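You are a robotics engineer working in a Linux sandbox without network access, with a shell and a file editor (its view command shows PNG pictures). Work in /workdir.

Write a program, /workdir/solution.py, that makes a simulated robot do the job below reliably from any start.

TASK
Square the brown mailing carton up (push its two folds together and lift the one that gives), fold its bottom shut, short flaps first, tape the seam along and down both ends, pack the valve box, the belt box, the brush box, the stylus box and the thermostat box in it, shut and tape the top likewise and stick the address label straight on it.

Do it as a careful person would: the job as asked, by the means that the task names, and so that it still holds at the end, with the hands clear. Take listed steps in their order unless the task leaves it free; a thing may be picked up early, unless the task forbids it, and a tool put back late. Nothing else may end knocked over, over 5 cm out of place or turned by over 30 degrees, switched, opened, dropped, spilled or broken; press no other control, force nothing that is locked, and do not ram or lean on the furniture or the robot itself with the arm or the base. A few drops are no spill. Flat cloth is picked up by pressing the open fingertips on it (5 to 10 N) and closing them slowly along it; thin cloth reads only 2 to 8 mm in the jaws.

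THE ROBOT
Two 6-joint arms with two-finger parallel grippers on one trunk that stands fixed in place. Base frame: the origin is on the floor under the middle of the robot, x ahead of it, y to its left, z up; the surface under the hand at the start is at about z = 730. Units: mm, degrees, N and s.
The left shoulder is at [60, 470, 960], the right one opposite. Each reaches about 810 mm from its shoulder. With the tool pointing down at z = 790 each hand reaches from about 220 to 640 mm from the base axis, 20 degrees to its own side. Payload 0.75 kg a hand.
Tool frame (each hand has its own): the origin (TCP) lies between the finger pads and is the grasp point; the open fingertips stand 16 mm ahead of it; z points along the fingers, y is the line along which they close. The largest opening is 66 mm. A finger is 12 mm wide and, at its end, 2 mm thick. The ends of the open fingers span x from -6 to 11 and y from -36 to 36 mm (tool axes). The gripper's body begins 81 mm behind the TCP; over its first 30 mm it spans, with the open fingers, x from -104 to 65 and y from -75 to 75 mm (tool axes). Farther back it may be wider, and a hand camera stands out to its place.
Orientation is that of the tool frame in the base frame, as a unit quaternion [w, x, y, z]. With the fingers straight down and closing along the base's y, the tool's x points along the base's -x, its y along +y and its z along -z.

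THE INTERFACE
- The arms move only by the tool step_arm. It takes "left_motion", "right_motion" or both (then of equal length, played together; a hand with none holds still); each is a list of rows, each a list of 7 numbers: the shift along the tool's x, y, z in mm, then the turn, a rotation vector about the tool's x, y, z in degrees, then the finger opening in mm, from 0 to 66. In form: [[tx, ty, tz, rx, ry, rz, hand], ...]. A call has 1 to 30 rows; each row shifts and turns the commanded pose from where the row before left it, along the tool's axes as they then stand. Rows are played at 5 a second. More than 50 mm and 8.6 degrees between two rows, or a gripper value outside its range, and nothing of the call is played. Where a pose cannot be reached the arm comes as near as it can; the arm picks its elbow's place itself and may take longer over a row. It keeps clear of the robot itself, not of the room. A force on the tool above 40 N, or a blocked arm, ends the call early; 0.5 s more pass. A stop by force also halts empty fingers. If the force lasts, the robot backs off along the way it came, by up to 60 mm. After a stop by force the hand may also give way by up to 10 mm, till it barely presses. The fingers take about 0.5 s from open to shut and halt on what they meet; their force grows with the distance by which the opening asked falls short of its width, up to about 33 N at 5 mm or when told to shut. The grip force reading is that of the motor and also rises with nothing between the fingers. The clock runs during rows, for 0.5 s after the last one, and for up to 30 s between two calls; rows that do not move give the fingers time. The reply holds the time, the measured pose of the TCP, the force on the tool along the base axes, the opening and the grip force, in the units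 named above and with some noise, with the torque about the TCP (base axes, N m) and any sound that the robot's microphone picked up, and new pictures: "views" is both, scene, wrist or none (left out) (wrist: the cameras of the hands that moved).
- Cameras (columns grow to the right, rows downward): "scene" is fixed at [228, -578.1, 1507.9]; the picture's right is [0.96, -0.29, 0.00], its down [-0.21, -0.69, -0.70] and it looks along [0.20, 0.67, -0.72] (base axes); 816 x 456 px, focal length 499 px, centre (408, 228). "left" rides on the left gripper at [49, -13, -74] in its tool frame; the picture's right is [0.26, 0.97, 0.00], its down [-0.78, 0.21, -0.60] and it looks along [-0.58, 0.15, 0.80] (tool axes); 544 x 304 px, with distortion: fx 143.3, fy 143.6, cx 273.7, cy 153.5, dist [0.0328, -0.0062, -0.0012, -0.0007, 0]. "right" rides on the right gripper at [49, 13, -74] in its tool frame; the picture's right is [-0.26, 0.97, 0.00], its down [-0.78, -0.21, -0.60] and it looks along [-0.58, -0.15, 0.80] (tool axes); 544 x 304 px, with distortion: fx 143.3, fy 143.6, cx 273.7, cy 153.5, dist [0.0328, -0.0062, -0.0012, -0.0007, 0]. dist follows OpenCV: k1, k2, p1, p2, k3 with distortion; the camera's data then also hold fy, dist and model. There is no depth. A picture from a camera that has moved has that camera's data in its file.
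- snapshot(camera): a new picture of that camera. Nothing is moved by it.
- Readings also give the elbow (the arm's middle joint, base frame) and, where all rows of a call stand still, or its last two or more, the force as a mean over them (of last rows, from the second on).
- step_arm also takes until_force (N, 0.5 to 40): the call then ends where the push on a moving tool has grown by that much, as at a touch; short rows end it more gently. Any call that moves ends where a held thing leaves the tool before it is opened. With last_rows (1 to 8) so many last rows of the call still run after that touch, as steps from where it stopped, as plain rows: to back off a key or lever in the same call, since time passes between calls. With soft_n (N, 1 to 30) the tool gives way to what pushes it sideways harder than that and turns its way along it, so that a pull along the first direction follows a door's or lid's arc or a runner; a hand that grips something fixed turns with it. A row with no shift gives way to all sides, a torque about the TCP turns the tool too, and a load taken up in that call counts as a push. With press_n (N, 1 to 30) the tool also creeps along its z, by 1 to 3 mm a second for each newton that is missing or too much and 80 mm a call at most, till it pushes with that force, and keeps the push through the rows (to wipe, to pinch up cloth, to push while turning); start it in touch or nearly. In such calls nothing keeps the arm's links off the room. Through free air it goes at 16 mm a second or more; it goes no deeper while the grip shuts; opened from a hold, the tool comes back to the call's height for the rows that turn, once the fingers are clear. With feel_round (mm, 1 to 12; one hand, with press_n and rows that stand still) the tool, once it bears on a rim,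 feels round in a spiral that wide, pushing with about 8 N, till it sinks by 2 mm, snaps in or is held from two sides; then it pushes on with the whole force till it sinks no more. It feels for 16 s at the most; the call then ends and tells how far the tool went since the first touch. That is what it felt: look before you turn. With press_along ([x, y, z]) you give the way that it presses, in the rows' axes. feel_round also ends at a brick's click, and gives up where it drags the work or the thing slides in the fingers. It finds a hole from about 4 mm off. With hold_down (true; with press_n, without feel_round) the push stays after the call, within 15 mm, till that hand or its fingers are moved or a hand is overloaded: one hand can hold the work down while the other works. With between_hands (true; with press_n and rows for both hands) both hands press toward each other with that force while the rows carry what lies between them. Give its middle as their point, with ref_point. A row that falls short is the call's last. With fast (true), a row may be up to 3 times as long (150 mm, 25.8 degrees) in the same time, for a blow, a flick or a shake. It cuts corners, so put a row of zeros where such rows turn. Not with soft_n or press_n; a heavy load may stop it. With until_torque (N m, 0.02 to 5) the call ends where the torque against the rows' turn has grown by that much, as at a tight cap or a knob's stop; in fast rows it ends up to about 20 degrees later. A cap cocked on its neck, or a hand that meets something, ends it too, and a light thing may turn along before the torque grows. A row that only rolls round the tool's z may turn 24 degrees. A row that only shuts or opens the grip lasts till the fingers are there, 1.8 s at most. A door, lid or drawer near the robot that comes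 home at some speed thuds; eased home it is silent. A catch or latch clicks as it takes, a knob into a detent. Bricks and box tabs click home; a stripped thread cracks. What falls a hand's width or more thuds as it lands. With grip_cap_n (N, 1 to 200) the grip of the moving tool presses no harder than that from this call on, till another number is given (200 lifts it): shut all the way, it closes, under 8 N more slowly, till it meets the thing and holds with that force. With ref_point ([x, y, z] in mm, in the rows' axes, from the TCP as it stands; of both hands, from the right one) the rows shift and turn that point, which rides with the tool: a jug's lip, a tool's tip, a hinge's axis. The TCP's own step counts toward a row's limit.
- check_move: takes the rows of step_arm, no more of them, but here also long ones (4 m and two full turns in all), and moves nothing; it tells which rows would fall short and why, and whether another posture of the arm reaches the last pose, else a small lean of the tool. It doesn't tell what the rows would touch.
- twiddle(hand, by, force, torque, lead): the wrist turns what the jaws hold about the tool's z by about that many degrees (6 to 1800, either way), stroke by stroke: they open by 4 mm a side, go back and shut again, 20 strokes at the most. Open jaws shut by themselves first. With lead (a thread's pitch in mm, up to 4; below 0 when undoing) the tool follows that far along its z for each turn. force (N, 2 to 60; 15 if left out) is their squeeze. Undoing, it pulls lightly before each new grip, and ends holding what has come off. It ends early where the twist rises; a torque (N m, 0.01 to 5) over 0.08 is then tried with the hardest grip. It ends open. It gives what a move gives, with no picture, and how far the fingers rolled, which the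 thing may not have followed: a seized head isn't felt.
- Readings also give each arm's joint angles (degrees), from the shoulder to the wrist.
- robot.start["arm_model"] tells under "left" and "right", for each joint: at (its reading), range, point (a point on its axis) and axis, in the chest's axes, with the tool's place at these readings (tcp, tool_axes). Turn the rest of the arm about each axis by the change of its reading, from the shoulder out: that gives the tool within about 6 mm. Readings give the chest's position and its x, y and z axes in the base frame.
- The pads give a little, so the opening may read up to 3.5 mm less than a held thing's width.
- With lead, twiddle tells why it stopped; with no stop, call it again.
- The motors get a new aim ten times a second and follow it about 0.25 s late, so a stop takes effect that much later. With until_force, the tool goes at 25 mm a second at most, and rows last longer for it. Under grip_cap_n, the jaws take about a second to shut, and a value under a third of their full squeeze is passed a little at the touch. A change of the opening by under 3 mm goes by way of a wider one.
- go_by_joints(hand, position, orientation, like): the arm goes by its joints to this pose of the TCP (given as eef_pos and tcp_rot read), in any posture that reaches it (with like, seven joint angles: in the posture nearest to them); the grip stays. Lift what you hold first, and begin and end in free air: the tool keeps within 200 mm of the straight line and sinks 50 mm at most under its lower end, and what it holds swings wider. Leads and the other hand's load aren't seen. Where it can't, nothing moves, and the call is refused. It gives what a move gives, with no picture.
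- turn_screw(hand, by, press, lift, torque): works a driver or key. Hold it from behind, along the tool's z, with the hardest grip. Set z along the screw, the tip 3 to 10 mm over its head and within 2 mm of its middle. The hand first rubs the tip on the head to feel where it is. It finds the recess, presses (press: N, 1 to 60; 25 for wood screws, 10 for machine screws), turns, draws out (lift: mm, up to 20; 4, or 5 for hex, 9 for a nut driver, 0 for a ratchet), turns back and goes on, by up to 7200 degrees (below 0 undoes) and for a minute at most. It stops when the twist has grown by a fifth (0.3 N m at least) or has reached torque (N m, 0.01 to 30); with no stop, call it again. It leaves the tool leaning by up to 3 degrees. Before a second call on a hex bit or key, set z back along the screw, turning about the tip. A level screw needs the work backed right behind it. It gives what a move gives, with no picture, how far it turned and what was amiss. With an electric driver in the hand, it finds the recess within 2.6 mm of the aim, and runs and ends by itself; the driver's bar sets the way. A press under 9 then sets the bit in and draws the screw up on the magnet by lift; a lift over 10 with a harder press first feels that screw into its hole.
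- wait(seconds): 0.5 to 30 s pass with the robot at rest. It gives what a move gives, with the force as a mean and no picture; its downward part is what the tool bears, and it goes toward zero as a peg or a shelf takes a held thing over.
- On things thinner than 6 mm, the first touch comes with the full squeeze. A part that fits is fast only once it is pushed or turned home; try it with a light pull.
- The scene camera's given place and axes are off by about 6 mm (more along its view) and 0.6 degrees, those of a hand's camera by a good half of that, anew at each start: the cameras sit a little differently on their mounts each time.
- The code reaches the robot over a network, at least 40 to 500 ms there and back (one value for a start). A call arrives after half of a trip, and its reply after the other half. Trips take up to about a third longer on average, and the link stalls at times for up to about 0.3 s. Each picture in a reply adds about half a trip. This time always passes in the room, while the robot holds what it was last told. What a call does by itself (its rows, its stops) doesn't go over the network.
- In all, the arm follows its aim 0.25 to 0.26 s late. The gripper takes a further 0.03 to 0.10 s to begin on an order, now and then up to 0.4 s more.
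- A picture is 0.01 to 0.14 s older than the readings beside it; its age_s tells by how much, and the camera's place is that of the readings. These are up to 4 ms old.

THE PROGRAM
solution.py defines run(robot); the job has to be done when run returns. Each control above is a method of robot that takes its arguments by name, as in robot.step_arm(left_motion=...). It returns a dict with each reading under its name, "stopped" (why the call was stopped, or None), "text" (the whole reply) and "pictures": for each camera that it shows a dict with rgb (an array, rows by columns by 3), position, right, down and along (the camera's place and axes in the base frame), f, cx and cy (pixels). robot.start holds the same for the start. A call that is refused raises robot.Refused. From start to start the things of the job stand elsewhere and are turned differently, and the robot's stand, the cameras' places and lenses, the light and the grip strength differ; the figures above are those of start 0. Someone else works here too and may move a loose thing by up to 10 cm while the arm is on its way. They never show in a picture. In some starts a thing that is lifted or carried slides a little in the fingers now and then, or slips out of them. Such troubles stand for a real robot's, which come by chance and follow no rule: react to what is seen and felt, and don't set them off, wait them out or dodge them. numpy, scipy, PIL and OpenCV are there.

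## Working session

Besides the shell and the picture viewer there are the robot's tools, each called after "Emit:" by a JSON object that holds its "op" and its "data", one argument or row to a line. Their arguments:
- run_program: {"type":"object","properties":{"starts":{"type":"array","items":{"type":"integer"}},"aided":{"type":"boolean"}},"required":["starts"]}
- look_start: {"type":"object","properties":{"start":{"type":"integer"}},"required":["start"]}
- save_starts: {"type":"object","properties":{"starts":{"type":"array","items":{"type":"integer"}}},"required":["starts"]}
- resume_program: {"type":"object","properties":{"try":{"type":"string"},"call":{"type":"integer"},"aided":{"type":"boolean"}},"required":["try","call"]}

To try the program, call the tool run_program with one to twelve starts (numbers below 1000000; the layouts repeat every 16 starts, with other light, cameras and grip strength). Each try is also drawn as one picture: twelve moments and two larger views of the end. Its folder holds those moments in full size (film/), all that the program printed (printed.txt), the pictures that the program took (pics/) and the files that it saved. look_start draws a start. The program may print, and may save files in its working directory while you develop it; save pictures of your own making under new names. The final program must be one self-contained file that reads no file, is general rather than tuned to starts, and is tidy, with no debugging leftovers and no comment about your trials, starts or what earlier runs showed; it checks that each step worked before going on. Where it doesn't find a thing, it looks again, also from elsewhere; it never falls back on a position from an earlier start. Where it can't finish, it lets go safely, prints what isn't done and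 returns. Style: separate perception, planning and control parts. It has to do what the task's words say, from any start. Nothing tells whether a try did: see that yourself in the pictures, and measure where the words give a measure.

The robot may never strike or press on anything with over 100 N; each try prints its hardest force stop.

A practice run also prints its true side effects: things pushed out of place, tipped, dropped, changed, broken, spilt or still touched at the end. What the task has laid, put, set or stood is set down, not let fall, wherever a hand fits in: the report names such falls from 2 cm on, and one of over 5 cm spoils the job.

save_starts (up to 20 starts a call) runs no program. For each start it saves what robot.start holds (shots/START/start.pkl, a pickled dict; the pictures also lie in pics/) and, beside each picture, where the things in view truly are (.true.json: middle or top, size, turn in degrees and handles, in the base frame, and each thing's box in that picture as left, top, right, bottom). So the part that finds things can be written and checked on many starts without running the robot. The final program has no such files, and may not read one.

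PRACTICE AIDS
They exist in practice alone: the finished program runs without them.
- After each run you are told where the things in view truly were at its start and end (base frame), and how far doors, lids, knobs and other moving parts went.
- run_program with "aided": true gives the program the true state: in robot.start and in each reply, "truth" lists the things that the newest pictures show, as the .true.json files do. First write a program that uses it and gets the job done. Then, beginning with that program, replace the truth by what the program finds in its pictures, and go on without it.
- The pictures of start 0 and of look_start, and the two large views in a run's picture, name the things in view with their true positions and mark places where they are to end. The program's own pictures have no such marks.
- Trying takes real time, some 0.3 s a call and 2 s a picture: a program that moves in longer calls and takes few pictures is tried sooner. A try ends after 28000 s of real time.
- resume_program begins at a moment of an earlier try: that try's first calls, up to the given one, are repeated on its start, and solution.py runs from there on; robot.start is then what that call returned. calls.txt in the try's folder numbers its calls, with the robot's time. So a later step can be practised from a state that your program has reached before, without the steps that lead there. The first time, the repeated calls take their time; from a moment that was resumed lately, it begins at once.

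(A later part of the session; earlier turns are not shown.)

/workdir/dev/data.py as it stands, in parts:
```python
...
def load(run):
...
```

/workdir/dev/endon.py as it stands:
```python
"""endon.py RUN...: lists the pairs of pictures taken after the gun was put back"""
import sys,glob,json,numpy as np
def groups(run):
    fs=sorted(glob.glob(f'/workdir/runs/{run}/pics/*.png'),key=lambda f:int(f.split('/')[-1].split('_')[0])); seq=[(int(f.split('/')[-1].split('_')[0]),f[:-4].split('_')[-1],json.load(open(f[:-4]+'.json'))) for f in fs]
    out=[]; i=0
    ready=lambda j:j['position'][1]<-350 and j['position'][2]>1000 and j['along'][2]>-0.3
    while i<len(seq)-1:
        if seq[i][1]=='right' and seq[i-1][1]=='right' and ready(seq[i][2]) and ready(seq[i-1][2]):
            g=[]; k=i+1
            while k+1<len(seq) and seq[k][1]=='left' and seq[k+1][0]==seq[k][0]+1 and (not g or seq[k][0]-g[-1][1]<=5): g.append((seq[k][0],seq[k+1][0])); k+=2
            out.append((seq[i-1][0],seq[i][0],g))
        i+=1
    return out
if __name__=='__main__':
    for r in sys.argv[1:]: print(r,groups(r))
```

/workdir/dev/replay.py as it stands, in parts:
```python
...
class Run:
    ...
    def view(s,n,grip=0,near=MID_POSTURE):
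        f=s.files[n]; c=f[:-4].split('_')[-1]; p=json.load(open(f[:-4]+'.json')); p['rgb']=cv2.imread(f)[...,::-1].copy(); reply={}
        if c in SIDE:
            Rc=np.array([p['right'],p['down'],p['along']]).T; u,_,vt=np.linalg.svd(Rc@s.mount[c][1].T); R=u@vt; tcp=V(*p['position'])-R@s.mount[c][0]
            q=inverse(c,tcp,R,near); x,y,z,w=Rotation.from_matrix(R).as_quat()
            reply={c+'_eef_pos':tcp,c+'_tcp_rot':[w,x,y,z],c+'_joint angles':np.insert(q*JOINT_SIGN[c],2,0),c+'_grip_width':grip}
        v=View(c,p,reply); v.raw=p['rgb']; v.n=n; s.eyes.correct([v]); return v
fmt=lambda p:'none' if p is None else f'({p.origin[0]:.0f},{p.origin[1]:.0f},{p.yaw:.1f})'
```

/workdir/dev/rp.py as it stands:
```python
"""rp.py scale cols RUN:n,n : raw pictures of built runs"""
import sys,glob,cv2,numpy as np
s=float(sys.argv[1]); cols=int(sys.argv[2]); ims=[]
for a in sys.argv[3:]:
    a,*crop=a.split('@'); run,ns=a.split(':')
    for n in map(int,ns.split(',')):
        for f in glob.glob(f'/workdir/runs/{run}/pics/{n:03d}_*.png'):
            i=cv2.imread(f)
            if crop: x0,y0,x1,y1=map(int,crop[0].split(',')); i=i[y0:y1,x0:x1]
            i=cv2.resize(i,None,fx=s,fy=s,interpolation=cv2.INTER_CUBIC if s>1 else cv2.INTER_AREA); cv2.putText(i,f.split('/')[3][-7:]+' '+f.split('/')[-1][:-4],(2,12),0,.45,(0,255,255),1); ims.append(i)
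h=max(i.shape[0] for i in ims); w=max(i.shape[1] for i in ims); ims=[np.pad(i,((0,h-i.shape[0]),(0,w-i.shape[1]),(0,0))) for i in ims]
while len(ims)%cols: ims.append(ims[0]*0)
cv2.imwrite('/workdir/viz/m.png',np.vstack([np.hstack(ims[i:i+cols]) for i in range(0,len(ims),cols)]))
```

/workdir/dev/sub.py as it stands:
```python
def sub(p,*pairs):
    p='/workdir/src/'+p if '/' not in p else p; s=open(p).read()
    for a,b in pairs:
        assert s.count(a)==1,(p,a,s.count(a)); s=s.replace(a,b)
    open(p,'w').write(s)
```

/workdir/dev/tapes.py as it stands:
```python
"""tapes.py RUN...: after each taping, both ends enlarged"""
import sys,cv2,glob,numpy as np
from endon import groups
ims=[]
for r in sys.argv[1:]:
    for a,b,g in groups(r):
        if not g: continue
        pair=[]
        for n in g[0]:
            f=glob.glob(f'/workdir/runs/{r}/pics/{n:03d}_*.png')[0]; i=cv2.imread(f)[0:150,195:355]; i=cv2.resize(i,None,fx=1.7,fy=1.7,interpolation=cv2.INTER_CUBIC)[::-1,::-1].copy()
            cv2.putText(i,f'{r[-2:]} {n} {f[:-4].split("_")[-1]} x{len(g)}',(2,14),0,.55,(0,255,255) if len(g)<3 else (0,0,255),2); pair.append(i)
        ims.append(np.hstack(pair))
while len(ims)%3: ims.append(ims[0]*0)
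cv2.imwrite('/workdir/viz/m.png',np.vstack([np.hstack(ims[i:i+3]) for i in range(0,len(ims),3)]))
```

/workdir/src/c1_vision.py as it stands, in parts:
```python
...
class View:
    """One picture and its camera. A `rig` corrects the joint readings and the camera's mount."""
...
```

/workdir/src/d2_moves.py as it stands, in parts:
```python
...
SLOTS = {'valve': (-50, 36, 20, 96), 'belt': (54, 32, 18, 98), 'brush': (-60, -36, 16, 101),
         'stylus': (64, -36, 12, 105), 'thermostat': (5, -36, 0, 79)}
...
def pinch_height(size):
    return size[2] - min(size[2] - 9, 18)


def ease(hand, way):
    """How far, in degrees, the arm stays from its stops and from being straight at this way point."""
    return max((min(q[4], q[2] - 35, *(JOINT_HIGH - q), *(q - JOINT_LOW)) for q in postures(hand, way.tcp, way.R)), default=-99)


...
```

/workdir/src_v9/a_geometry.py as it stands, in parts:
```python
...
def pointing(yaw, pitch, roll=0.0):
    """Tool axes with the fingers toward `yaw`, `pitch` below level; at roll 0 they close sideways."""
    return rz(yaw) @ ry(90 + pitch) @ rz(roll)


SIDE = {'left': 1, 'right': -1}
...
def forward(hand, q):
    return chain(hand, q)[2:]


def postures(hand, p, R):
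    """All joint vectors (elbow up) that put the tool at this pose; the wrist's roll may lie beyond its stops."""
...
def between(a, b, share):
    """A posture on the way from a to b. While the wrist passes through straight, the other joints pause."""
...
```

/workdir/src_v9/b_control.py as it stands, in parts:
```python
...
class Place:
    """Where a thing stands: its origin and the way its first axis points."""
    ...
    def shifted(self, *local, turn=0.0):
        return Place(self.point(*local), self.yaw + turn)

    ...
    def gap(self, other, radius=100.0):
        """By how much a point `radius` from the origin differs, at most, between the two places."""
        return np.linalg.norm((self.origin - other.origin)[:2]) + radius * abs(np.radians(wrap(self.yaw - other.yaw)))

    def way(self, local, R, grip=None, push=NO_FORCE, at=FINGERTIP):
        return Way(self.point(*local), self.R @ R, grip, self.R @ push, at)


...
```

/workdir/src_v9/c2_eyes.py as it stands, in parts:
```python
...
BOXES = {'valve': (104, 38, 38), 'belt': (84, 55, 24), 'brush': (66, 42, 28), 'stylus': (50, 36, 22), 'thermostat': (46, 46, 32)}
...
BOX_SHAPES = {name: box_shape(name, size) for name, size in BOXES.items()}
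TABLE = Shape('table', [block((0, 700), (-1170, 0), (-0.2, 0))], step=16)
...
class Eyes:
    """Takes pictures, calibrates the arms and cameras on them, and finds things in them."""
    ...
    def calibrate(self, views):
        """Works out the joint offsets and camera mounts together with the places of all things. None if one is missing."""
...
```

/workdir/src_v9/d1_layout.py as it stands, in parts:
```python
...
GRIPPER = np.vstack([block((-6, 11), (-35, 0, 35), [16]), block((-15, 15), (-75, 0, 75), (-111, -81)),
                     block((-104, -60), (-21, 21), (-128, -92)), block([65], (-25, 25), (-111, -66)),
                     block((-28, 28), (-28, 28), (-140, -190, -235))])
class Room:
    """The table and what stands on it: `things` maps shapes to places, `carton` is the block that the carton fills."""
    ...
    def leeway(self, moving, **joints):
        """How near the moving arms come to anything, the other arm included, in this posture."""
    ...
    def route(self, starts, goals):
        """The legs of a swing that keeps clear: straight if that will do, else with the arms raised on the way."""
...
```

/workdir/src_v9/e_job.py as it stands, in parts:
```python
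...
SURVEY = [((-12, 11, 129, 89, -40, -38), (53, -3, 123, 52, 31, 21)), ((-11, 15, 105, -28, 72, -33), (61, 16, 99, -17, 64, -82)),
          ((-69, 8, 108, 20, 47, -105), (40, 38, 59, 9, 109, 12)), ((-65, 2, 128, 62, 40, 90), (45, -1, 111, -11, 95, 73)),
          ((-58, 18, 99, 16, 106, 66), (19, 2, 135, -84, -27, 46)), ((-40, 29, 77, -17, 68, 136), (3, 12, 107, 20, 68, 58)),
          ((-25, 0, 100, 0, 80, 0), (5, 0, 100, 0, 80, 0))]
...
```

View /workdir/viz/m.png

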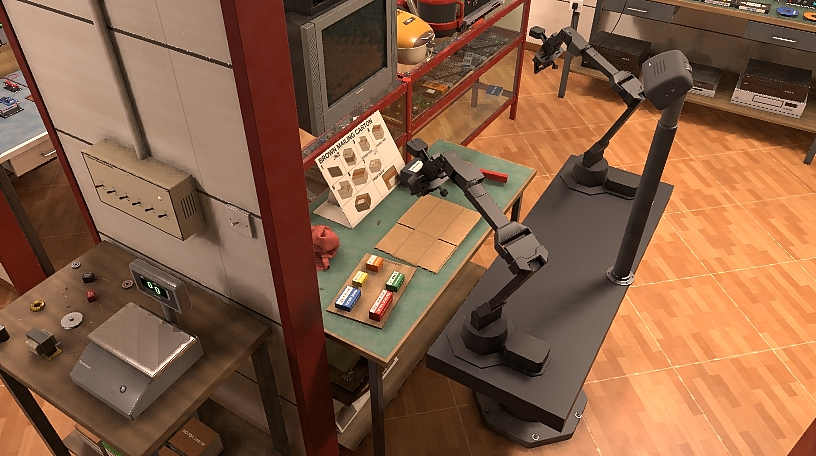

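```bash
cd /workdir/dev; cp ../solution.py ../solution_v11.py; sed -i 's/fx=1.7,fy=1.7/fx=1.25,fy=1.25/; s/len(ims)%3/len(ims)%4/; s/ims\[i:i+3\]/ims[i:i+4]/; s/len(ims),3)/len(ims),4)/' tapes.py; python3 tapes.py $(for s in 92 93 94 95 96 97 98 99 100 101 102; do echo 082_start$s; done); cp ../viz/m.png ../viz/t082.png; cat > t96.py <<'E'
import glob,cv2,numpy as np
from endon import groups
A,B=[],[]
for s in range(92,103):
    fs=sorted(glob.glob(f'/workdir/runs/082_start{s}/pics/*.png'),key=lambda f:int(f.split('/')[-1].split('_')[0])); n=lambda f:int(f.split('/')[-1].split('_')[0])
    a=groups(f'082_start{s}')[-1][0]; pairs=[g for f,g in zip(fs,fs[1:]) if 'left' in f and 'right' in g and n(g)==n(f)+1 and n(g)<a]
    for L,f in (A,fs[-1]),(B,pairs[-4]):
        i=cv2.resize(cv2.imread(f)[0:160,190:370],None,fx=1.5,fy=1.5,interpolation=cv2.INTER_CUBIC)[::-1,::-1].copy(); cv2.putText(i,f'{s} {n(f)}',(2,14),0,.55,(0,255,255),2); L.append(i)
ims=A+[A[0]*0]+B+[A[0]*0]
cv2.imwrite('/workdir/viz/l082.png',np.vstack([np.hstack(ims[i:i+6]) for i in range(0,24,6)]))
lab={92:(300,71,-1,343,143),93:(343,60,7,376,132),94:(314,47,5,343,122),95:(310,49,1,345,125),96:(314,49,5,345,126),97:(341,39,9,371,115),98:(311,60,1,353,135),99:(322,50,8,350,134),100:(312,21,3,349,93),101:(315,48,10,342,128),102:(324,48,11,348,131)}
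print(np.round([(x-a)*np.cos(np.radians(t))+(y-b)*np.sin(np.radians(t)) for x,y,t,a,b in lab.values()],1))
E
python3 t96.py; grep -n -i "stop\|block" ../runs/082_start99/calls.txt | head; ls ../runs/082_start99/pics | grep png | sort -n | sed -n 44,72p | paste -sd' '
```

```text
[-41.7 -41.5 -35.4 -36.3 -37.6 -41.5 -43.3 -39.4 -40.7 -40.5 -39.4]
191_right.png 197_right.png 200_right.png 204_right.png 209_right.png 221_right.png 264_right.png 278_left.png 279_right.png 296_left.png 297_right.png 309_left.png 310_right.png 313_left.png 317_left.png 332_left.png 336_left.png 352_left.png 355_left.png 382_left.png 383_right.png 386_left.png 399_left.png 402_left.png 405_left.png 410_left.png 426_left.png 433_left.png 448_left.png
```

View /workdir/viz/t082.png

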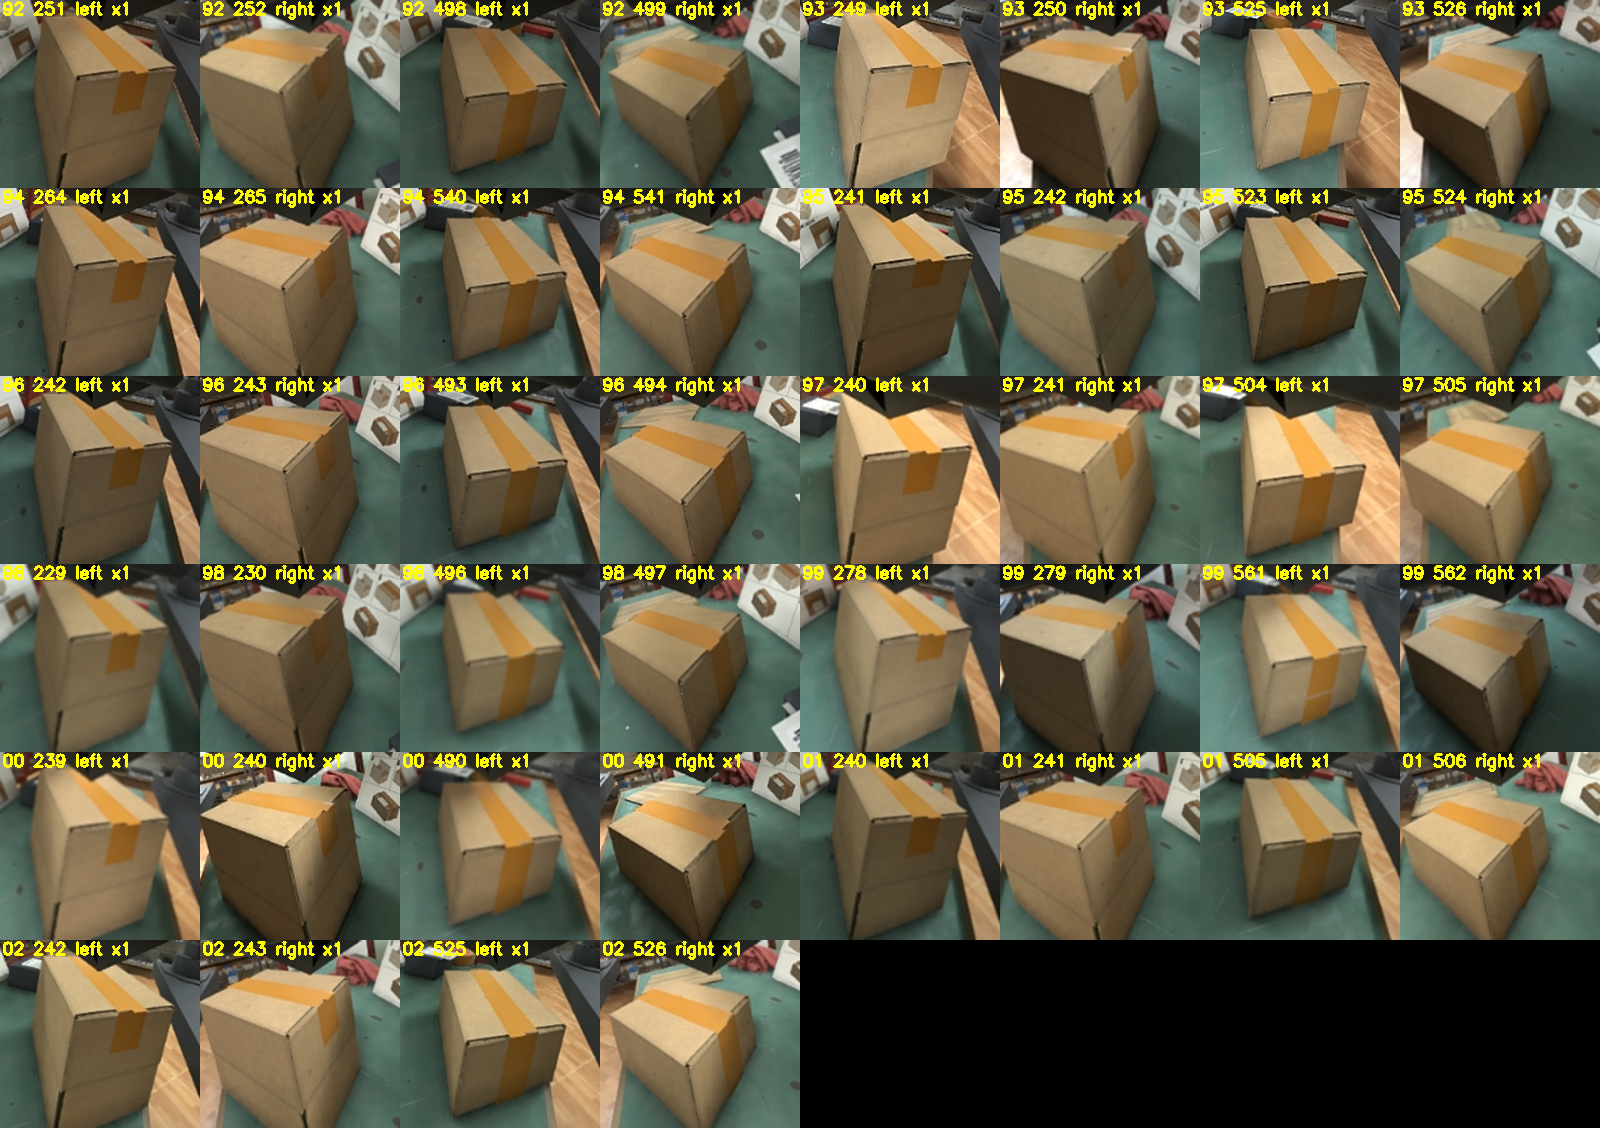

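View /workdir/viz/l082.png

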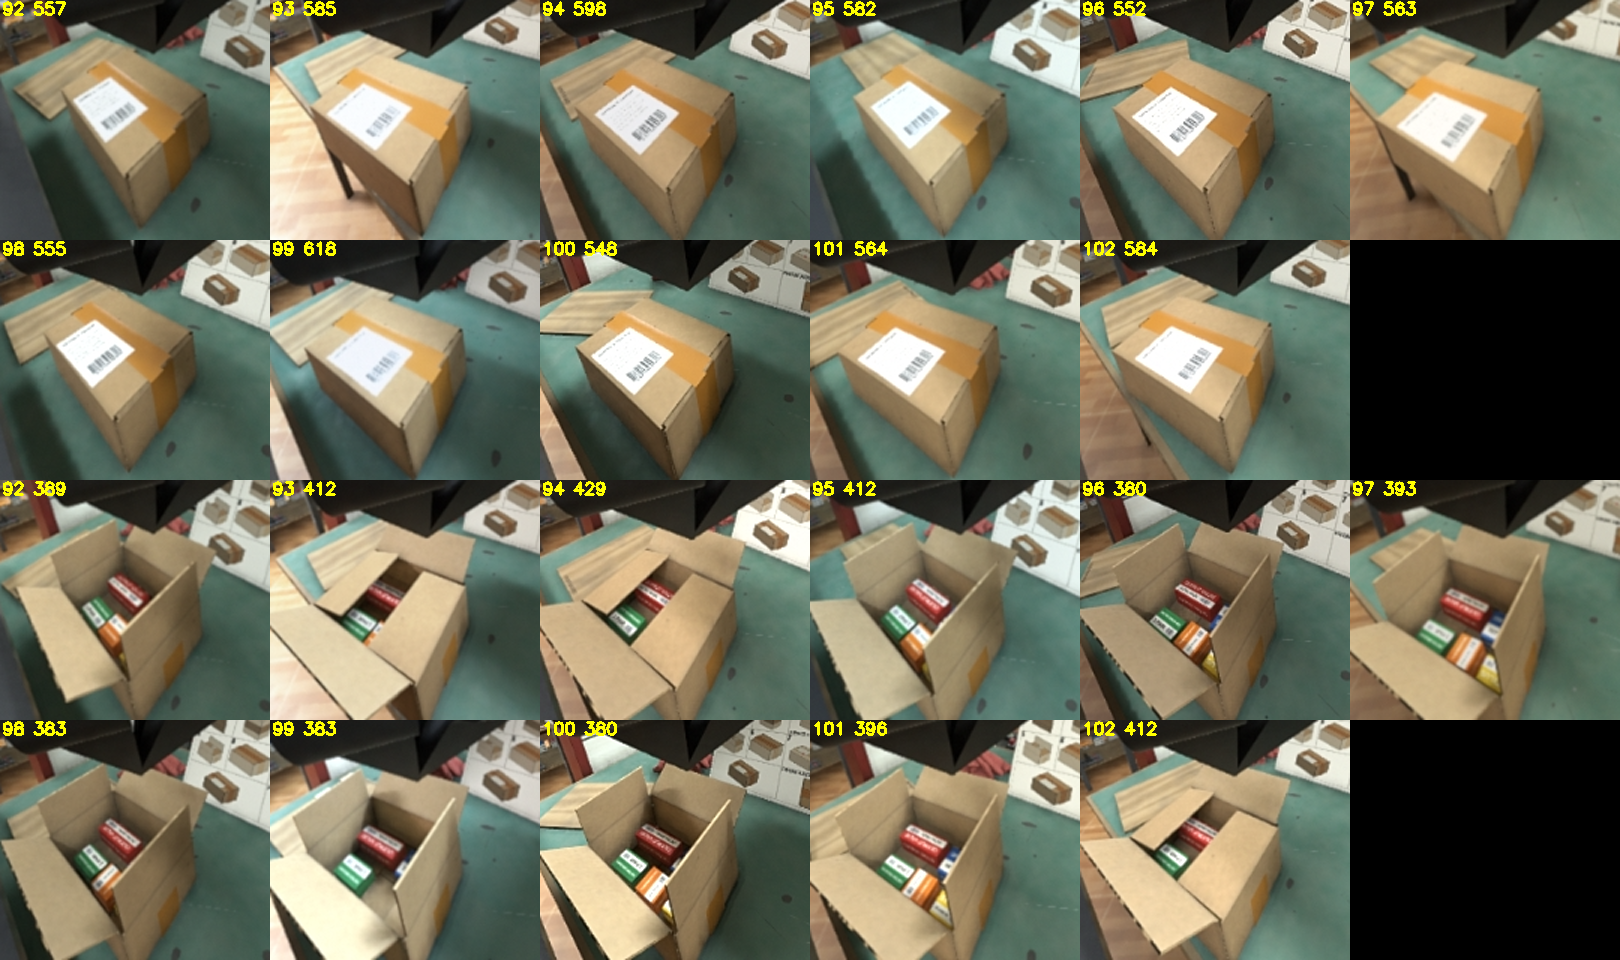

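```bash
cd /workdir/dev; python3 rp.py 0.75 4 082_start99:355,382,383,386,399,402,405,410,426,433,448,449; awk '$1+0>=335 && $1+0<=385' ../runs/082_start99/calls.txt | cut -c1-110; sed -n '/    def pick/,/    def put_box_back/p' ../src/d2_moves.py
```

```text
335 756.4 s snapshot
336 757.0 s snapshot
337 759.8 s step_arm
338 761.2 s wait
339 761.6 s snapshot
340 766.6 s step_arm
341 767.8 s step_arm
342 769.3 s step_arm
343 770.4 s go_by_joints
344 771.5 s go_by_joints
345 775.0 s step_arm
346 776.2 s go_by_joints
347 777.3 s go_by_joints
348 779.0 s step_arm
349 782.0 s step_arm
350 783.4 s wait
351 783.8 s snapshot
352 786.1 s step_arm
353 787.5 s wait
354 787.9 s snapshot
355 791.3 s step_arm
356 792.7 s wait
357 793.1 s snapshot
358 797.2 s step_arm
359 798.9 s step_arm
360 800.0 s step_arm
361 801.1 s step_arm
362 801.5 s snapshot
363 803.6 s step_arm
364 805.4 s step_arm
365 807.5 s step_arm
366 811.4 s step_arm
367 812.9 s step_arm
368 814.2 s step_arm
369 815.5 s step_arm
370 816.6 s step_arm
371 818.8 s step_arm
372 820.5 s step_arm
373 822.1 s step_arm
374 824.6 s step_arm
375 829.4 s step_arm
376 830.8 s wait
377 831.2 s snapshot
378 833.0 s step_arm
379 836.7 s step_arm
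380 838.8 s step_arm
381 840.5 s step_arm
382 841.7 s step_arm
383 842.8 s step_arm
384 843.3 s snapshot
385 845.5 s step_arm
    def pick(self, name, box, size, last_look):
        """Takes a box across its width. `size` is the box's as it lies."""
        body, (along, pitch) = self.body, SLOTS[name][2:]

        def grasp(place, height=None):
            return place.way((along, 0, height or pinch_height(size)), pointing(0, pitch))

        def merit(place):
            above = grasp(place, 180)
            return min(ease('left', grasp(place)), ease('left', above), self.room.gap(above.tcp + GRIPPER @ above.R.T))

        box = max((box.shifted(0, 0, 0, turn=turn) for turn in range(0, 360, 90 if size[0] == size[1] else 180)), key=merit)
        self.approach(min(size[1] + 24, 66), left=grasp(box, 180))
        body.move(left=grasp(box, 62))
        body.settle('left')
        box = last_look(box)
        body.move(left=[grasp(box, size[2] + 8), grasp(box)], speed=12)
        body.move(left=grasp(box).moved(grip=0), still=2)
        self.box_from = grasp(box)
        self.carrying('left', 0.1, points=block((-75, 75), (-30, 30), [45]))
        self.check_grip('left', size[1])
        body.move(left=grasp(box, 180))

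    def stow(self, name, size, carton):
        """Sets the held box down in its slot."""
        body, (u, v, along, pitch) = self.body, SLOTS[name]
        slot, turn = carton.shifted(u, v, 11), rx(8 * np.sign(v)) @ rz(180 * (u > 20))

        def over(height):
            return slot.way(turn @ vec(along, 0, pinch_height(size)) + height * Z, turn @ pointing(0, pitch))

        self.approach(left=over(195))
        body.move(left=over(150))
        body.settle('left')
        body.move(left=over(30), speed=20)
        self.mark(name)
        self.check_grip('left', size[1])
        body.move(left=over(0), speed=8)
        self.box_from = None
        self.carrying('left')
        body.move(left=over(0).moved(grip=min(size[1] + 10, 66)), still=2)
        body.move(left=over(190), speed=25)

    def put_box_back(self):
```

View /workdir/viz/m.png

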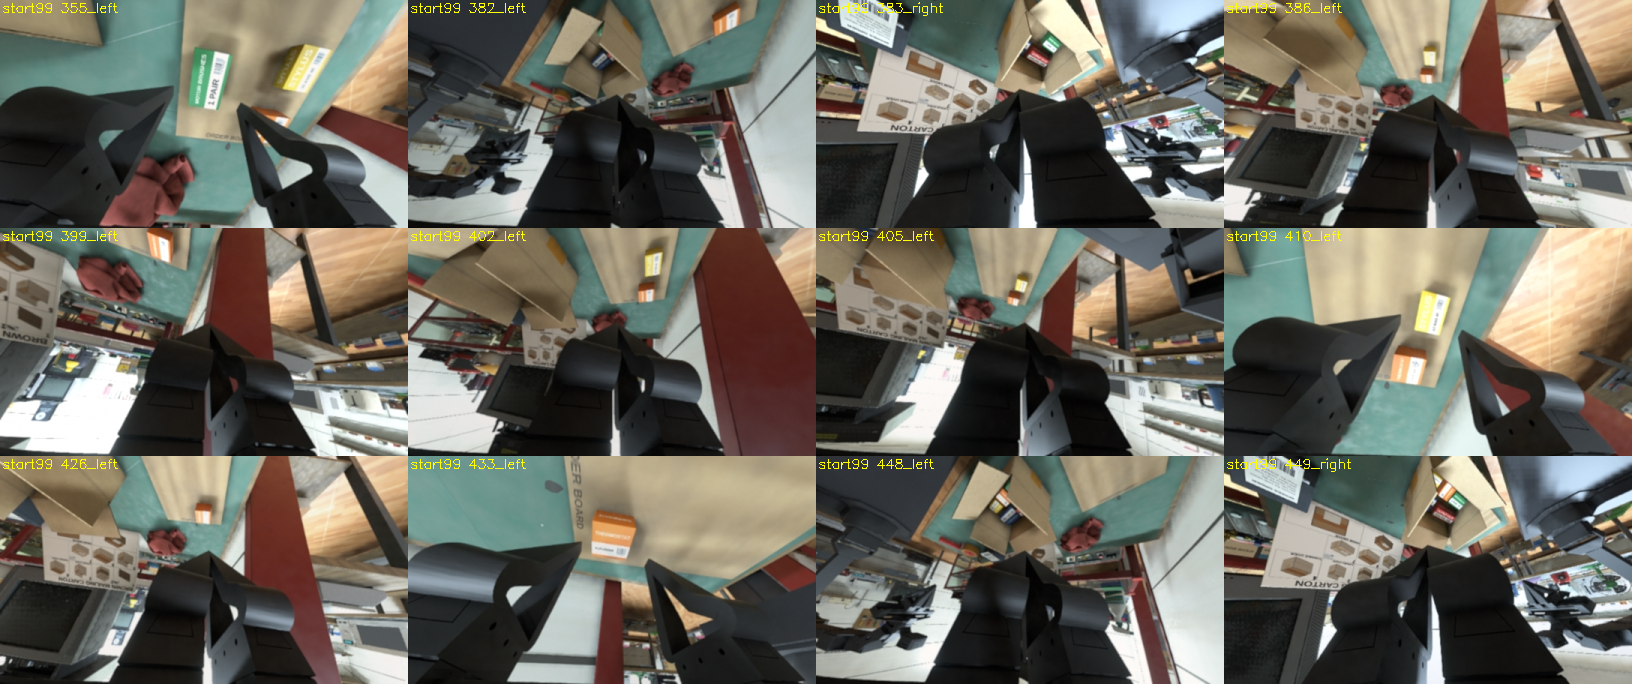

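```bash
cd /workdir/dev; sed -n '/^class Room/,/def choose/p;/def gap/,$p' ../src/d1_layout.py; sed -n '/def travel/,/def park/p' ../src/d2_moves.py; grep -n "^VIEWPOINTS\|^GRIPPER" -A2 ../src/*.py; for n in 355 382 386 399 402 405 410; do python3 -c "
import json,glob;j=json.load(open(glob.glob('/workdir/runs/082_start99/pics/${n}_left.json')[0]));print($n,j['position'],j['along'],j['right'])"; done
```

```text
class Room:
    """The table and what stands on it: `things` maps shapes to places, `carton` is the block that the carton fills."""

    def __init__(self, things):
        self.things, self.carton = things, None
        self.carried = {hand: np.zeros((0, 3)) for hand in SIDE}

    def blocks(self):
        things = self.things
        return [(Place(TABLE_Z * Z, 0), (-400, -700, -100), (175, 700, 103)),       # the robot's stand
                (things[TABLE], (415, -820, -50), (700, -200, 60)),                 # the cluttered back of the table
                (things[TABLE], (490, -820, -50), (700, -390, 290)),
                (things[TABLE], (208, 3, -50), (700, 110, 900)),                    # the partition at its left end
                (things[LABEL], (-36, -60, -120), (86, 60, 3)), (things[LABEL], (-57, -38, -20), (0, 38, 3)),
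                (things[GUN], (-14, -62, -50), (153, 63, 56)), (things[GUN], (-157, -29, -50), (0, -6, 44)),
                (things[BOARD], (-100, -150, -50), (100, 150, 9)),
                *((things[shape], vec(*BOXES[name]) * (-0.5, -0.5, -1), vec(*BOXES[name]) * (0.5, 0.5, 1))
                  for name, shape in BOX_SHAPES.items() if shape in things)]

    def strain(self, station, origins, yaw):
        """For an array of origins: by how much the station lacks room, table and reach there."""
        def spread(points):
            return origins[:, None] + np.asarray(points, float) @ rz(yaw).T

        swept = spread(station.swept)
        lacks = [20 - distance(swept, *solid).min(1) for solid in self.blocks()]
        lacks.append(-self.things[TABLE].local(spread(station.resting))[..., 0].min(1))
        lacks += [0.6 * (np.linalg.norm(spread([wrist])[:, 0] - shoulder(hand), axis=1) - 545) for hand, wrist in station.wrists]
        return np.linalg.norm(np.maximum(lacks, 0), axis=0)

    def choose(self, station):
    def gap(self, points):
        solids = self.blocks() + ([self.carton] if self.carton else [])
        return min(points[:, 2].min() - TABLE_Z, *(distance(points, *solid).min() for solid in solids))

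    def leeway(self, moving, **joints):
        """How near the moving arms come to anything, the other arm included, in this posture."""
        clouds = {}
        for hand, q in joints.items():
            points, _, tcp, R = chain(hand, q)
            forearm = np.linspace(points[2], points[3], 5) - 30 * Z
            clouds[hand] = np.vstack([tcp + np.vstack([GRIPPER, self.carried[hand]]) @ R.T, forearm])
        return min(self.gap(np.vstack([clouds[hand] for hand in moving])),
                   np.linalg.norm(clouds['left'][:, None] - clouds['right'], axis=2).min() - 15)

    def route(self, starts, goals):
        """The legs of a swing that keeps clear: straight if that will do, else with the arms raised on the way."""
        def raised(joints, by):
            pitch = vec(0, 1, 0, 0, 0, 0)
            return {hand: np.maximum(joints[hand] - by * pitch, JOINT_LOW + 20 * pitch) for hand in goals}

        def apart(a, b):
            return min(np.linalg.norm(forward(hand, a[hand])[0] - forward(hand, b[hand])[0]) for hand in goals)

        def postures_between(a, b):
            count = 3 + int(max(np.abs(b[hand] - a[hand]).max() for hand in goals) / 8)
            return [{**starts, **{hand: between(a[hand], b[hand], share) for hand in goals}} for share in np.linspace(0, 1, count)]

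        def spare(joints):
            """The leeway beyond what is asked, which grows with the distance from the swing's ends."""
            return self.leeway(goals, **joints) - min(42, *(leeway + 0.25 * apart(joints, end) for end, leeway in ends))

        ends, options = [(end, self.leeway(goals, **end)) for end in (starts, {**starts, **goals})], []
        for first, last in (0, 0), (12, 0), (0, 12), (15, 15), (30, 10), (10, 30), (30, 30), (45, 45):
            legs = [raised(starts, first)] * (first > 0) + [raised(goals, last)] * (last > 0) + [goals]
            options.append((min(spare(joints) for a, b in zip([starts] + legs, legs) for joints in postures_between(a, b)), legs))
            if options[-1][0] >= -5:
                break
        return max(options, key=lambda option: option[0])[1]
    def travel(self, grip=None, **goals):
        for leg in self.room.route({hand: arm.q for hand, arm in self.body.arms.items()}, goals):
            self.body.swing(grip, **leg)

    def carrying(self, hand, mass=0.0, centre=np.zeros(3), points=np.zeros((0, 3))):
        self.body.arms[hand].load, self.room.carried[hand] = (mass, centre), points

    def approach(self, grip=None, wrist_up=(), **ways):
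        """Swings to way points in free air; the hands named in `wrist_up` bend their wrists the other way."""
        goals = {}
        for hand, way in ways.items():
            found = [q for q in postures(hand, way.tcp, way.R) if (q[4] < 0) == (hand in wrist_up)]
            if not found:
                raise Trouble(f'the {hand} hand cannot reach {way.p.round()}')
            goals[hand] = self.body.arms[hand].within_stops(found[0])
        self.travel(grip, **goals)

    def park(self, *hands):
../src/d1_layout.py:41:GRIPPER = np.vstack([block((-6, 11), (-35, 0, 35), [16]), block((-15, 15), (-75, 0, 75), (-111, -81)),
../src/d1_layout.py-42-                     block((-104, -60), (-21, 21), (-128, -92)), block([65], (-25, 25), (-111, -66)),
../src/d1_layout.py-43-                     block((-28, 28), (-28, 28), (-140, -190, -235))])
--
../src/e_job.py:10:VIEWPOINTS = [(0, 320, 57), (20, 280, 68), (-15, 360, 50)]      # aside, distance, pitch
../src/e_job.py-11-END_ON = [(35, 270, 45), (25, 300, 52), (40, 240, 45)]
../src/e_job.py-12-RAISED = dict(left=0, right=0, near=0, far=0)
355 [421.0, 285.0, 890.7] [0.4641, 0.1595, -0.8713] [-0.1542, 0.9832, 0.0978]
382 [186.8, 309.7, 1141.6] [0.7097, -0.6148, -0.3441] [0.6497, 0.76, -0.018]
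386 [143.8, 451.7, 1043.9] [0.9431, -0.0272, -0.3315] [0.0176, 0.9993, -0.0321]
399 [287.3, 491.9, 1042.4] [0.9157, 0.2291, -0.3303] [-0.2542, 0.9665, -0.0344]
402 [216.1, 394.4, 1037.9] [0.9064, -0.2664, -0.3278] [0.2709, 0.9621, -0.0326]
405 [88.9, 365.0, 1044.6] [0.9718, 0.1634, -0.1704] [-0.1961, 0.9605, -0.1973]
410 [383.5, 398.8, 895.0] [0.3761, 0.1881, -0.9073] [-0.2076, 0.9714, 0.1152]
```

View /workdir/runs/082_start99/film.png

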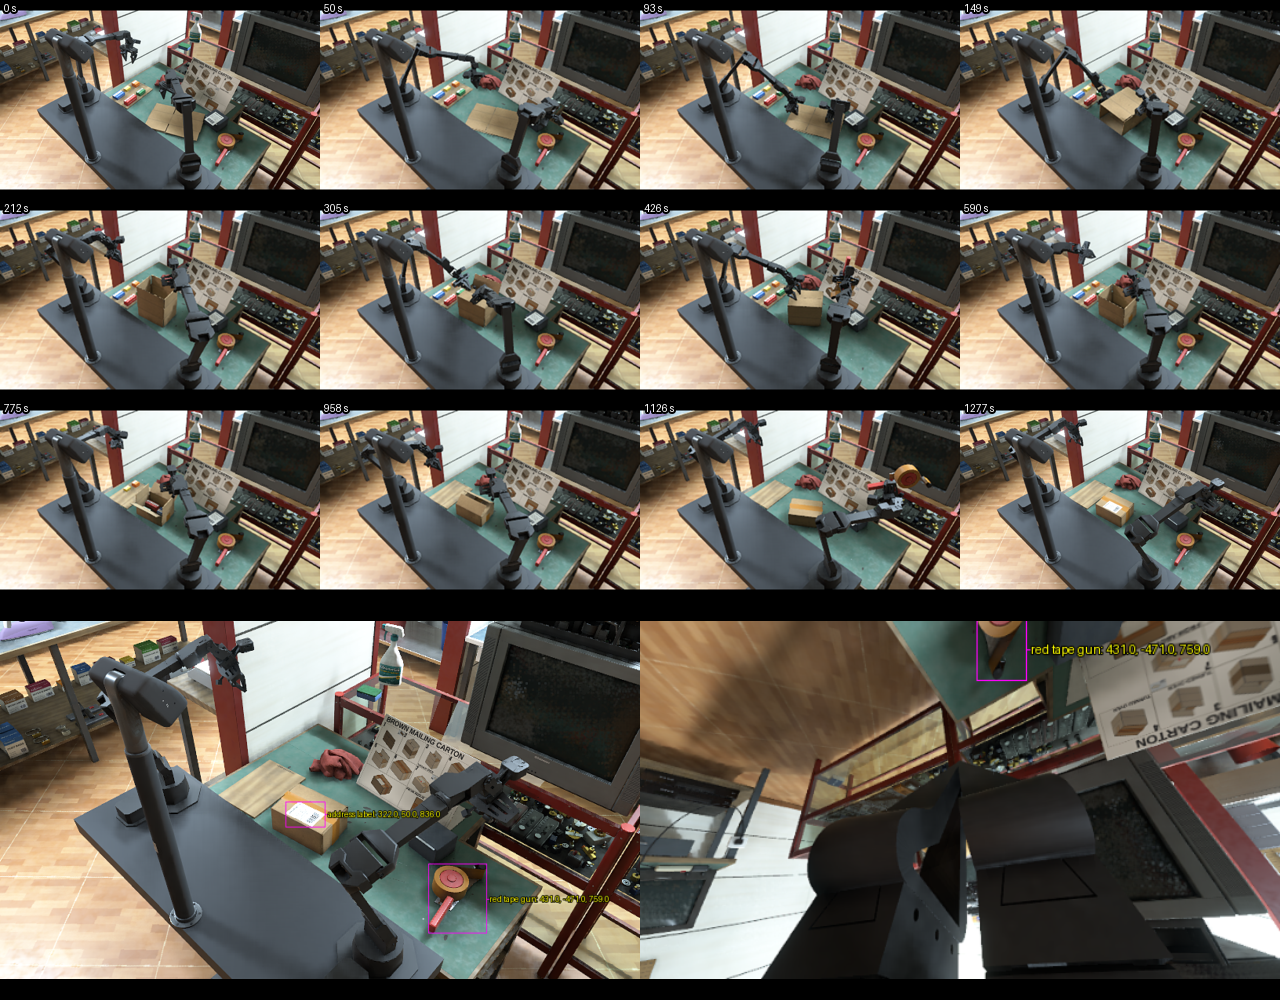

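```bash
cd /workdir/dev; [ -d ../shots/99 ] || cp -r ../shots/103 ../shots/99; cat > t97.py <<'E'
from replay import *
import time
r=Run('082_start99'); room=Room(dict(r.things)); print(fmt(r.things[TABLE]))
room.things[BOX_SHAPES['stylus']]=box=Place((398,414,739),-175); room.things[BOX_SHAPES['thermostat']]=Place((483,406,739),-175)
room.carton=(Place((362,55,730),-82),V(-113,-150,0),V(113,150,182))
q0=r.view(386).q+r.eyes.rigs['left'][:6]; qr=r.view(383).q+r.eyes.rigs['right'][:6]; print(q0.round(),forward('left',q0)[0].round())
along,pitch=SLOTS['stylus'][2:]; size=BOXES['stylus']
def grasp(p,h=None): return p.way((along,0,h or pinch_height(size)),pointing(0,pitch))
for turn in 0,180:
    b=box.shifted(0,0,0,turn=turn); w=grasp(b,180); qs=[q for q in postures('left',w.tcp,w.R) if q[4]>=0]
    print(turn,ease('left',grasp(b)),ease('left',w),room.gap(w.tcp+GRIPPER@w.R.T),[q.round() for q in qs])
    if not qs: continue
    legs=room.route({'left':q0,'right':qr},{'left':qs[0]}); P=[q0]+[l['left'] for l in legs]; print(' legs',[p.round() for p in P])
    for a,c in zip(P,P[1:]): print('  ',[(round(room.leeway(['left'],left=between(a,c,s),right=qr)),*forward('left',between(a,c,s))[0].round().astype(int).tolist()) for s in np.linspace(0,1,7)])
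E
timeout 100 python3 t97.py; sed -n '/^def between/,/^$/p' ../src/a_geometry.py; sed -n '/def swing/,/^$/p' ../src/b_control.py; grep -n "^SIDE\|^JOINT_" ../src/*.py
```

```text
(209,510,0.1)
[-12. -64. 148.   1.  63.  -2.] [ 221.  440. 1009.]
0 12.034029903713167 16.383001449206432 55.22614277560066 [array([-13.,  -9., 127.,   6.,  48., 159.])]
 legs [array([-12., -64., 148.,   1.,  63.,  -2.]), array([-13.,  -9., 127.,   6.,  48., 159.])]
   [(161, 221, 440, 1009), (150, 246, 436, 1010), (127, 273, 432, 1007), (106, 301, 428, 998), (76, 329, 423, 983), (58, 356, 418, 962), (55, 382, 413, 934)]
180 37.80755338670405 42.72657287984647 19.679418243559912 [array([ -7.,  14.,  98.,  -3.,  83., -11.])]
 legs [array([-12., -64., 148.,   1.,  63.,  -2.]), array([ -7.,  14.,  98.,  -3.,  83., -11.])]
   [(161, 221, 440, 1009), (129, 246, 435, 1021), (93, 277, 430, 1025), (70, 312, 425, 1019), (57, 348, 420, 1002), (20, 383, 417, 974), (20, 414, 415, 934)]
def between(a, b, share):
    """A posture on the way from a to b. While the wrist passes through straight, the other joints pause."""
    q = a + share * (b - a)
    if a[4] * b[4] < 0:
        band = min(12 / abs(a[4] - b[4]), 0.3)
        first, last = np.clip(a[4] / (a[4] - b[4]) + vec(-band, band), 0, 1)
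        others = [0, 1, 2, 3, 5]
        q[others] = (a + (min(share, first) + max(share - last, 0)) / (first + 1 - last) * (b - a))[others]
    return q

    def swing(self, grip=None, **goals):
        """Moves in free air, straight in the joints, to joint angles given by hand."""
        count = 1
        while True:
            steps = {}
            for hand, goal in goals.items():
                path = [between(self.arms[hand].q, goal, i / count) for i in range(count + 1)]
                steps[hand] = [(q, Way(*forward(hand, q), grip)) for q in path]
            excess = max(max(np.linalg.norm(b.p - a.p) / 42, np.linalg.norm(rotvec(a.R.T @ b.R)) / 7.5,
                             np.abs(qb - qa).max() / 12)
                         for s in steps.values() for (qa, a), (qb, b) in zip(s, s[1:]))
            if excess <= 1:
                break
            count = max(count + 1, int(count * excess))
        try:
            self.play({hand: s[1:] for hand, s in steps.items()})
        except FellShort:
            for hand, goal in goals.items():
                self.anchor(hand, goal)

../src/a_geometry.py:74:SIDE = {'left': 1, 'right': -1}
../src/a_geometry.py:75:JOINT_LOW = vec(-175, -104, 2, -175, -105, -175)
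../src/a_geometry.py:76:JOINT_HIGH = vec(175, 70, 178, 175, 126, 175)
../src/a_geometry.py:77:JOINT_SIGN = {'left': vec(-1, 1, 1, -1, 1, -1), 'right': np.ones(6)}
```

```bash
cd /workdir/dev; PYTHONPATH=/workdir/dev python3 - <<'E'
from sub import sub
sub('d2_moves.py',("self.room.gap(above.tcp + GRIPPER @ above.R.T))","self.room.gap(above.tcp + GRIPPER @ above.R.T) - 20)"))
E
python3 build.py /workdir/solution_final.py; diff ../solution_v11.py ../solution_final.py
cat > t98.py <<'E'
from replay import *
from multiprocessing import Pool
def one(run):
    st=run.split('start')[1]; r=Run.__new__(Run); S=pickle.load(open('/workdir/shots/103/start.pkl','rb'))
    r.mount={c:View(c,S['pictures'][c],S).mount for c in SIDE}; r.files={int(f.split('/')[-1][:-4].split('_')[0]):f for f in glob.glob(f'/workdir/runs/{run}/pics/*.png')}; r.eyes=Eyes(None)
    t=r.eyes.calibrate([r.view(n,0,V(*SURVEY[k//2][k%2]) if k<14 else None) for k,n in enumerate(sorted(n for n in r.files if n)[:15])])
    if not t: return st+' none'
    room=Room(t); o=st
    for name,size in BOXES.items():
        along,pitch=SLOTS[name][2:]; g=lambda p,h=None:p.way((along,0,h or pinch_height(size)),pointing(0,pitch)); M=[]
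        for turn in range(0,360,90 if size[0]==size[1] else 180):
            b=t[BOX_SHAPES[name]].shifted(0,0,0,turn=turn); w=g(b,180); M.append((round(min(ease('left',g(b)),ease('left',w))),round(room.gap(w.tcp+GRIPPER@w.R.T))))
        a,b=max(M,key=min),max(M,key=lambda m:min(m[0],m[1]-20))
        if a!=b or a[1]<45: o+=f' | {name} {a}'+(f'->{b}' if a!=b else '')
    return o
for o in Pool(os.cpu_count()).imap(one,[f'081_start{s}' for s in range(80,92)]+[f'082_start{s}' for s in (92,93,94,95,99,103)]): print(o,flush=True)
E
OMP_NUM_THREADS=1 timeout 35 python3 t98.py; sed -n '/^def ease/,/^$/p' ../src/*.py
cat > /workdir/solution.py <<'E'
"""Practice only: runs solution_final.py unchanged, and cuts the try off before the session's time is up."""
import runpy
import time


class OutOfTime(BaseException):
    pass


class Timed:
    def __init__(self, robot):
        self.robot, self.began, self.calls = robot, time.time(), 0

    def __getattr__(self, name):
        if name not in ('Refused', 'start'):
            self.calls += 1
            if time.time() - self.began > 43.5 * 60 or self.calls > 640:
                raise OutOfTime
        return getattr(self.robot, name)


def run(robot):
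    timed = Timed(robot)
    try:
        runpy.run_path('/workdir/solution_final.py')['run'](timed)
    except OutOfTime:
        print('CUT OFF by the practice time limit')
    print(f'real time {time.time() - timed.began:.0f} s')
E
grep -n "robot\b" ../solution_final.py | head -20; cat ../runs/080_start50/solution.py | head -12
```

```text
1961 lines, longest 132
1369c1369
<             return min(ease('left', grasp(place)), ease('left', above), self.room.gap(above.tcp + GRIPPER @ above.R.T))
---
>             return min(ease('left', grasp(place)), ease('left', above), self.room.gap(above.tcp + GRIPPER @ above.R.T) - 20)
80 | brush (42, 35)
81
82
83 | stylus (38, 22)->(12, 58) | thermostat (29, 35)
def ease(hand, way):
    """How far, in degrees, the arm stays from its stops and from being straight at this way point."""
    return max((min(q[4], q[2] - 35, *(JOINT_HIGH - q), *(q - JOINT_LOW)) for q in postures(hand, way.tcp, way.R)), default=-99)

278:    """Both arms and the link to the robot."""
280:    def __init__(self, robot):
281:        self.robot, self.reply = robot, robot.start
286:            self.reply = getattr(self.robot, control)(**arguments)
287:        except self.robot.Refused as refusal:
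746:        views = [View(camera, self.body.robot.snapshot(camera=camera)['pictures'][camera], self.body.reply) for camera in cameras]
921:        return [(Place(TABLE_Z * Z, 0), (-400, -700, -100), (175, 700, 103)),       # the robot's stand
1026:GUN_NEAREST = 290       # x of the grasp, as read, below which the gripper's body would meet the robot's stand
1674:    def __init__(self, robot):
1675:        self.body = Body(robot)
1959:def run(robot):
1960:    undone = Job(robot).run()
import sys; sys.path.insert(0,'/workdir/dev')
from full import *
import full
J=[None]; passes=[0]
def hook(job,k):
    J[0]=job
    if k==6:
        passes[0]+=1
        if passes[0]>2: raise Stop()
_t=Eyes.taped
Eyes.taped=staticmethod(lambda v,r:_t(v,r)*(J[0].failures>0))
exp.END_ON[:]=exp.END_ON[:1]
```

```bash
cd /workdir; python3 -c "
import runpy; m=runpy.run_path('/workdir/solution.py'); f=runpy.run_path('/workdir/solution_final.py'); print(m['run'],f['run'])" && (setsid nohup sh -c 'sleep 2700; cp /workdir/solution_final.py /workdir/solution.py' >/dev/null 2>&1 &)
```

```text
<function run at 0x7f84254dc5e0> <function run at 0x7f840bf50d60>
```

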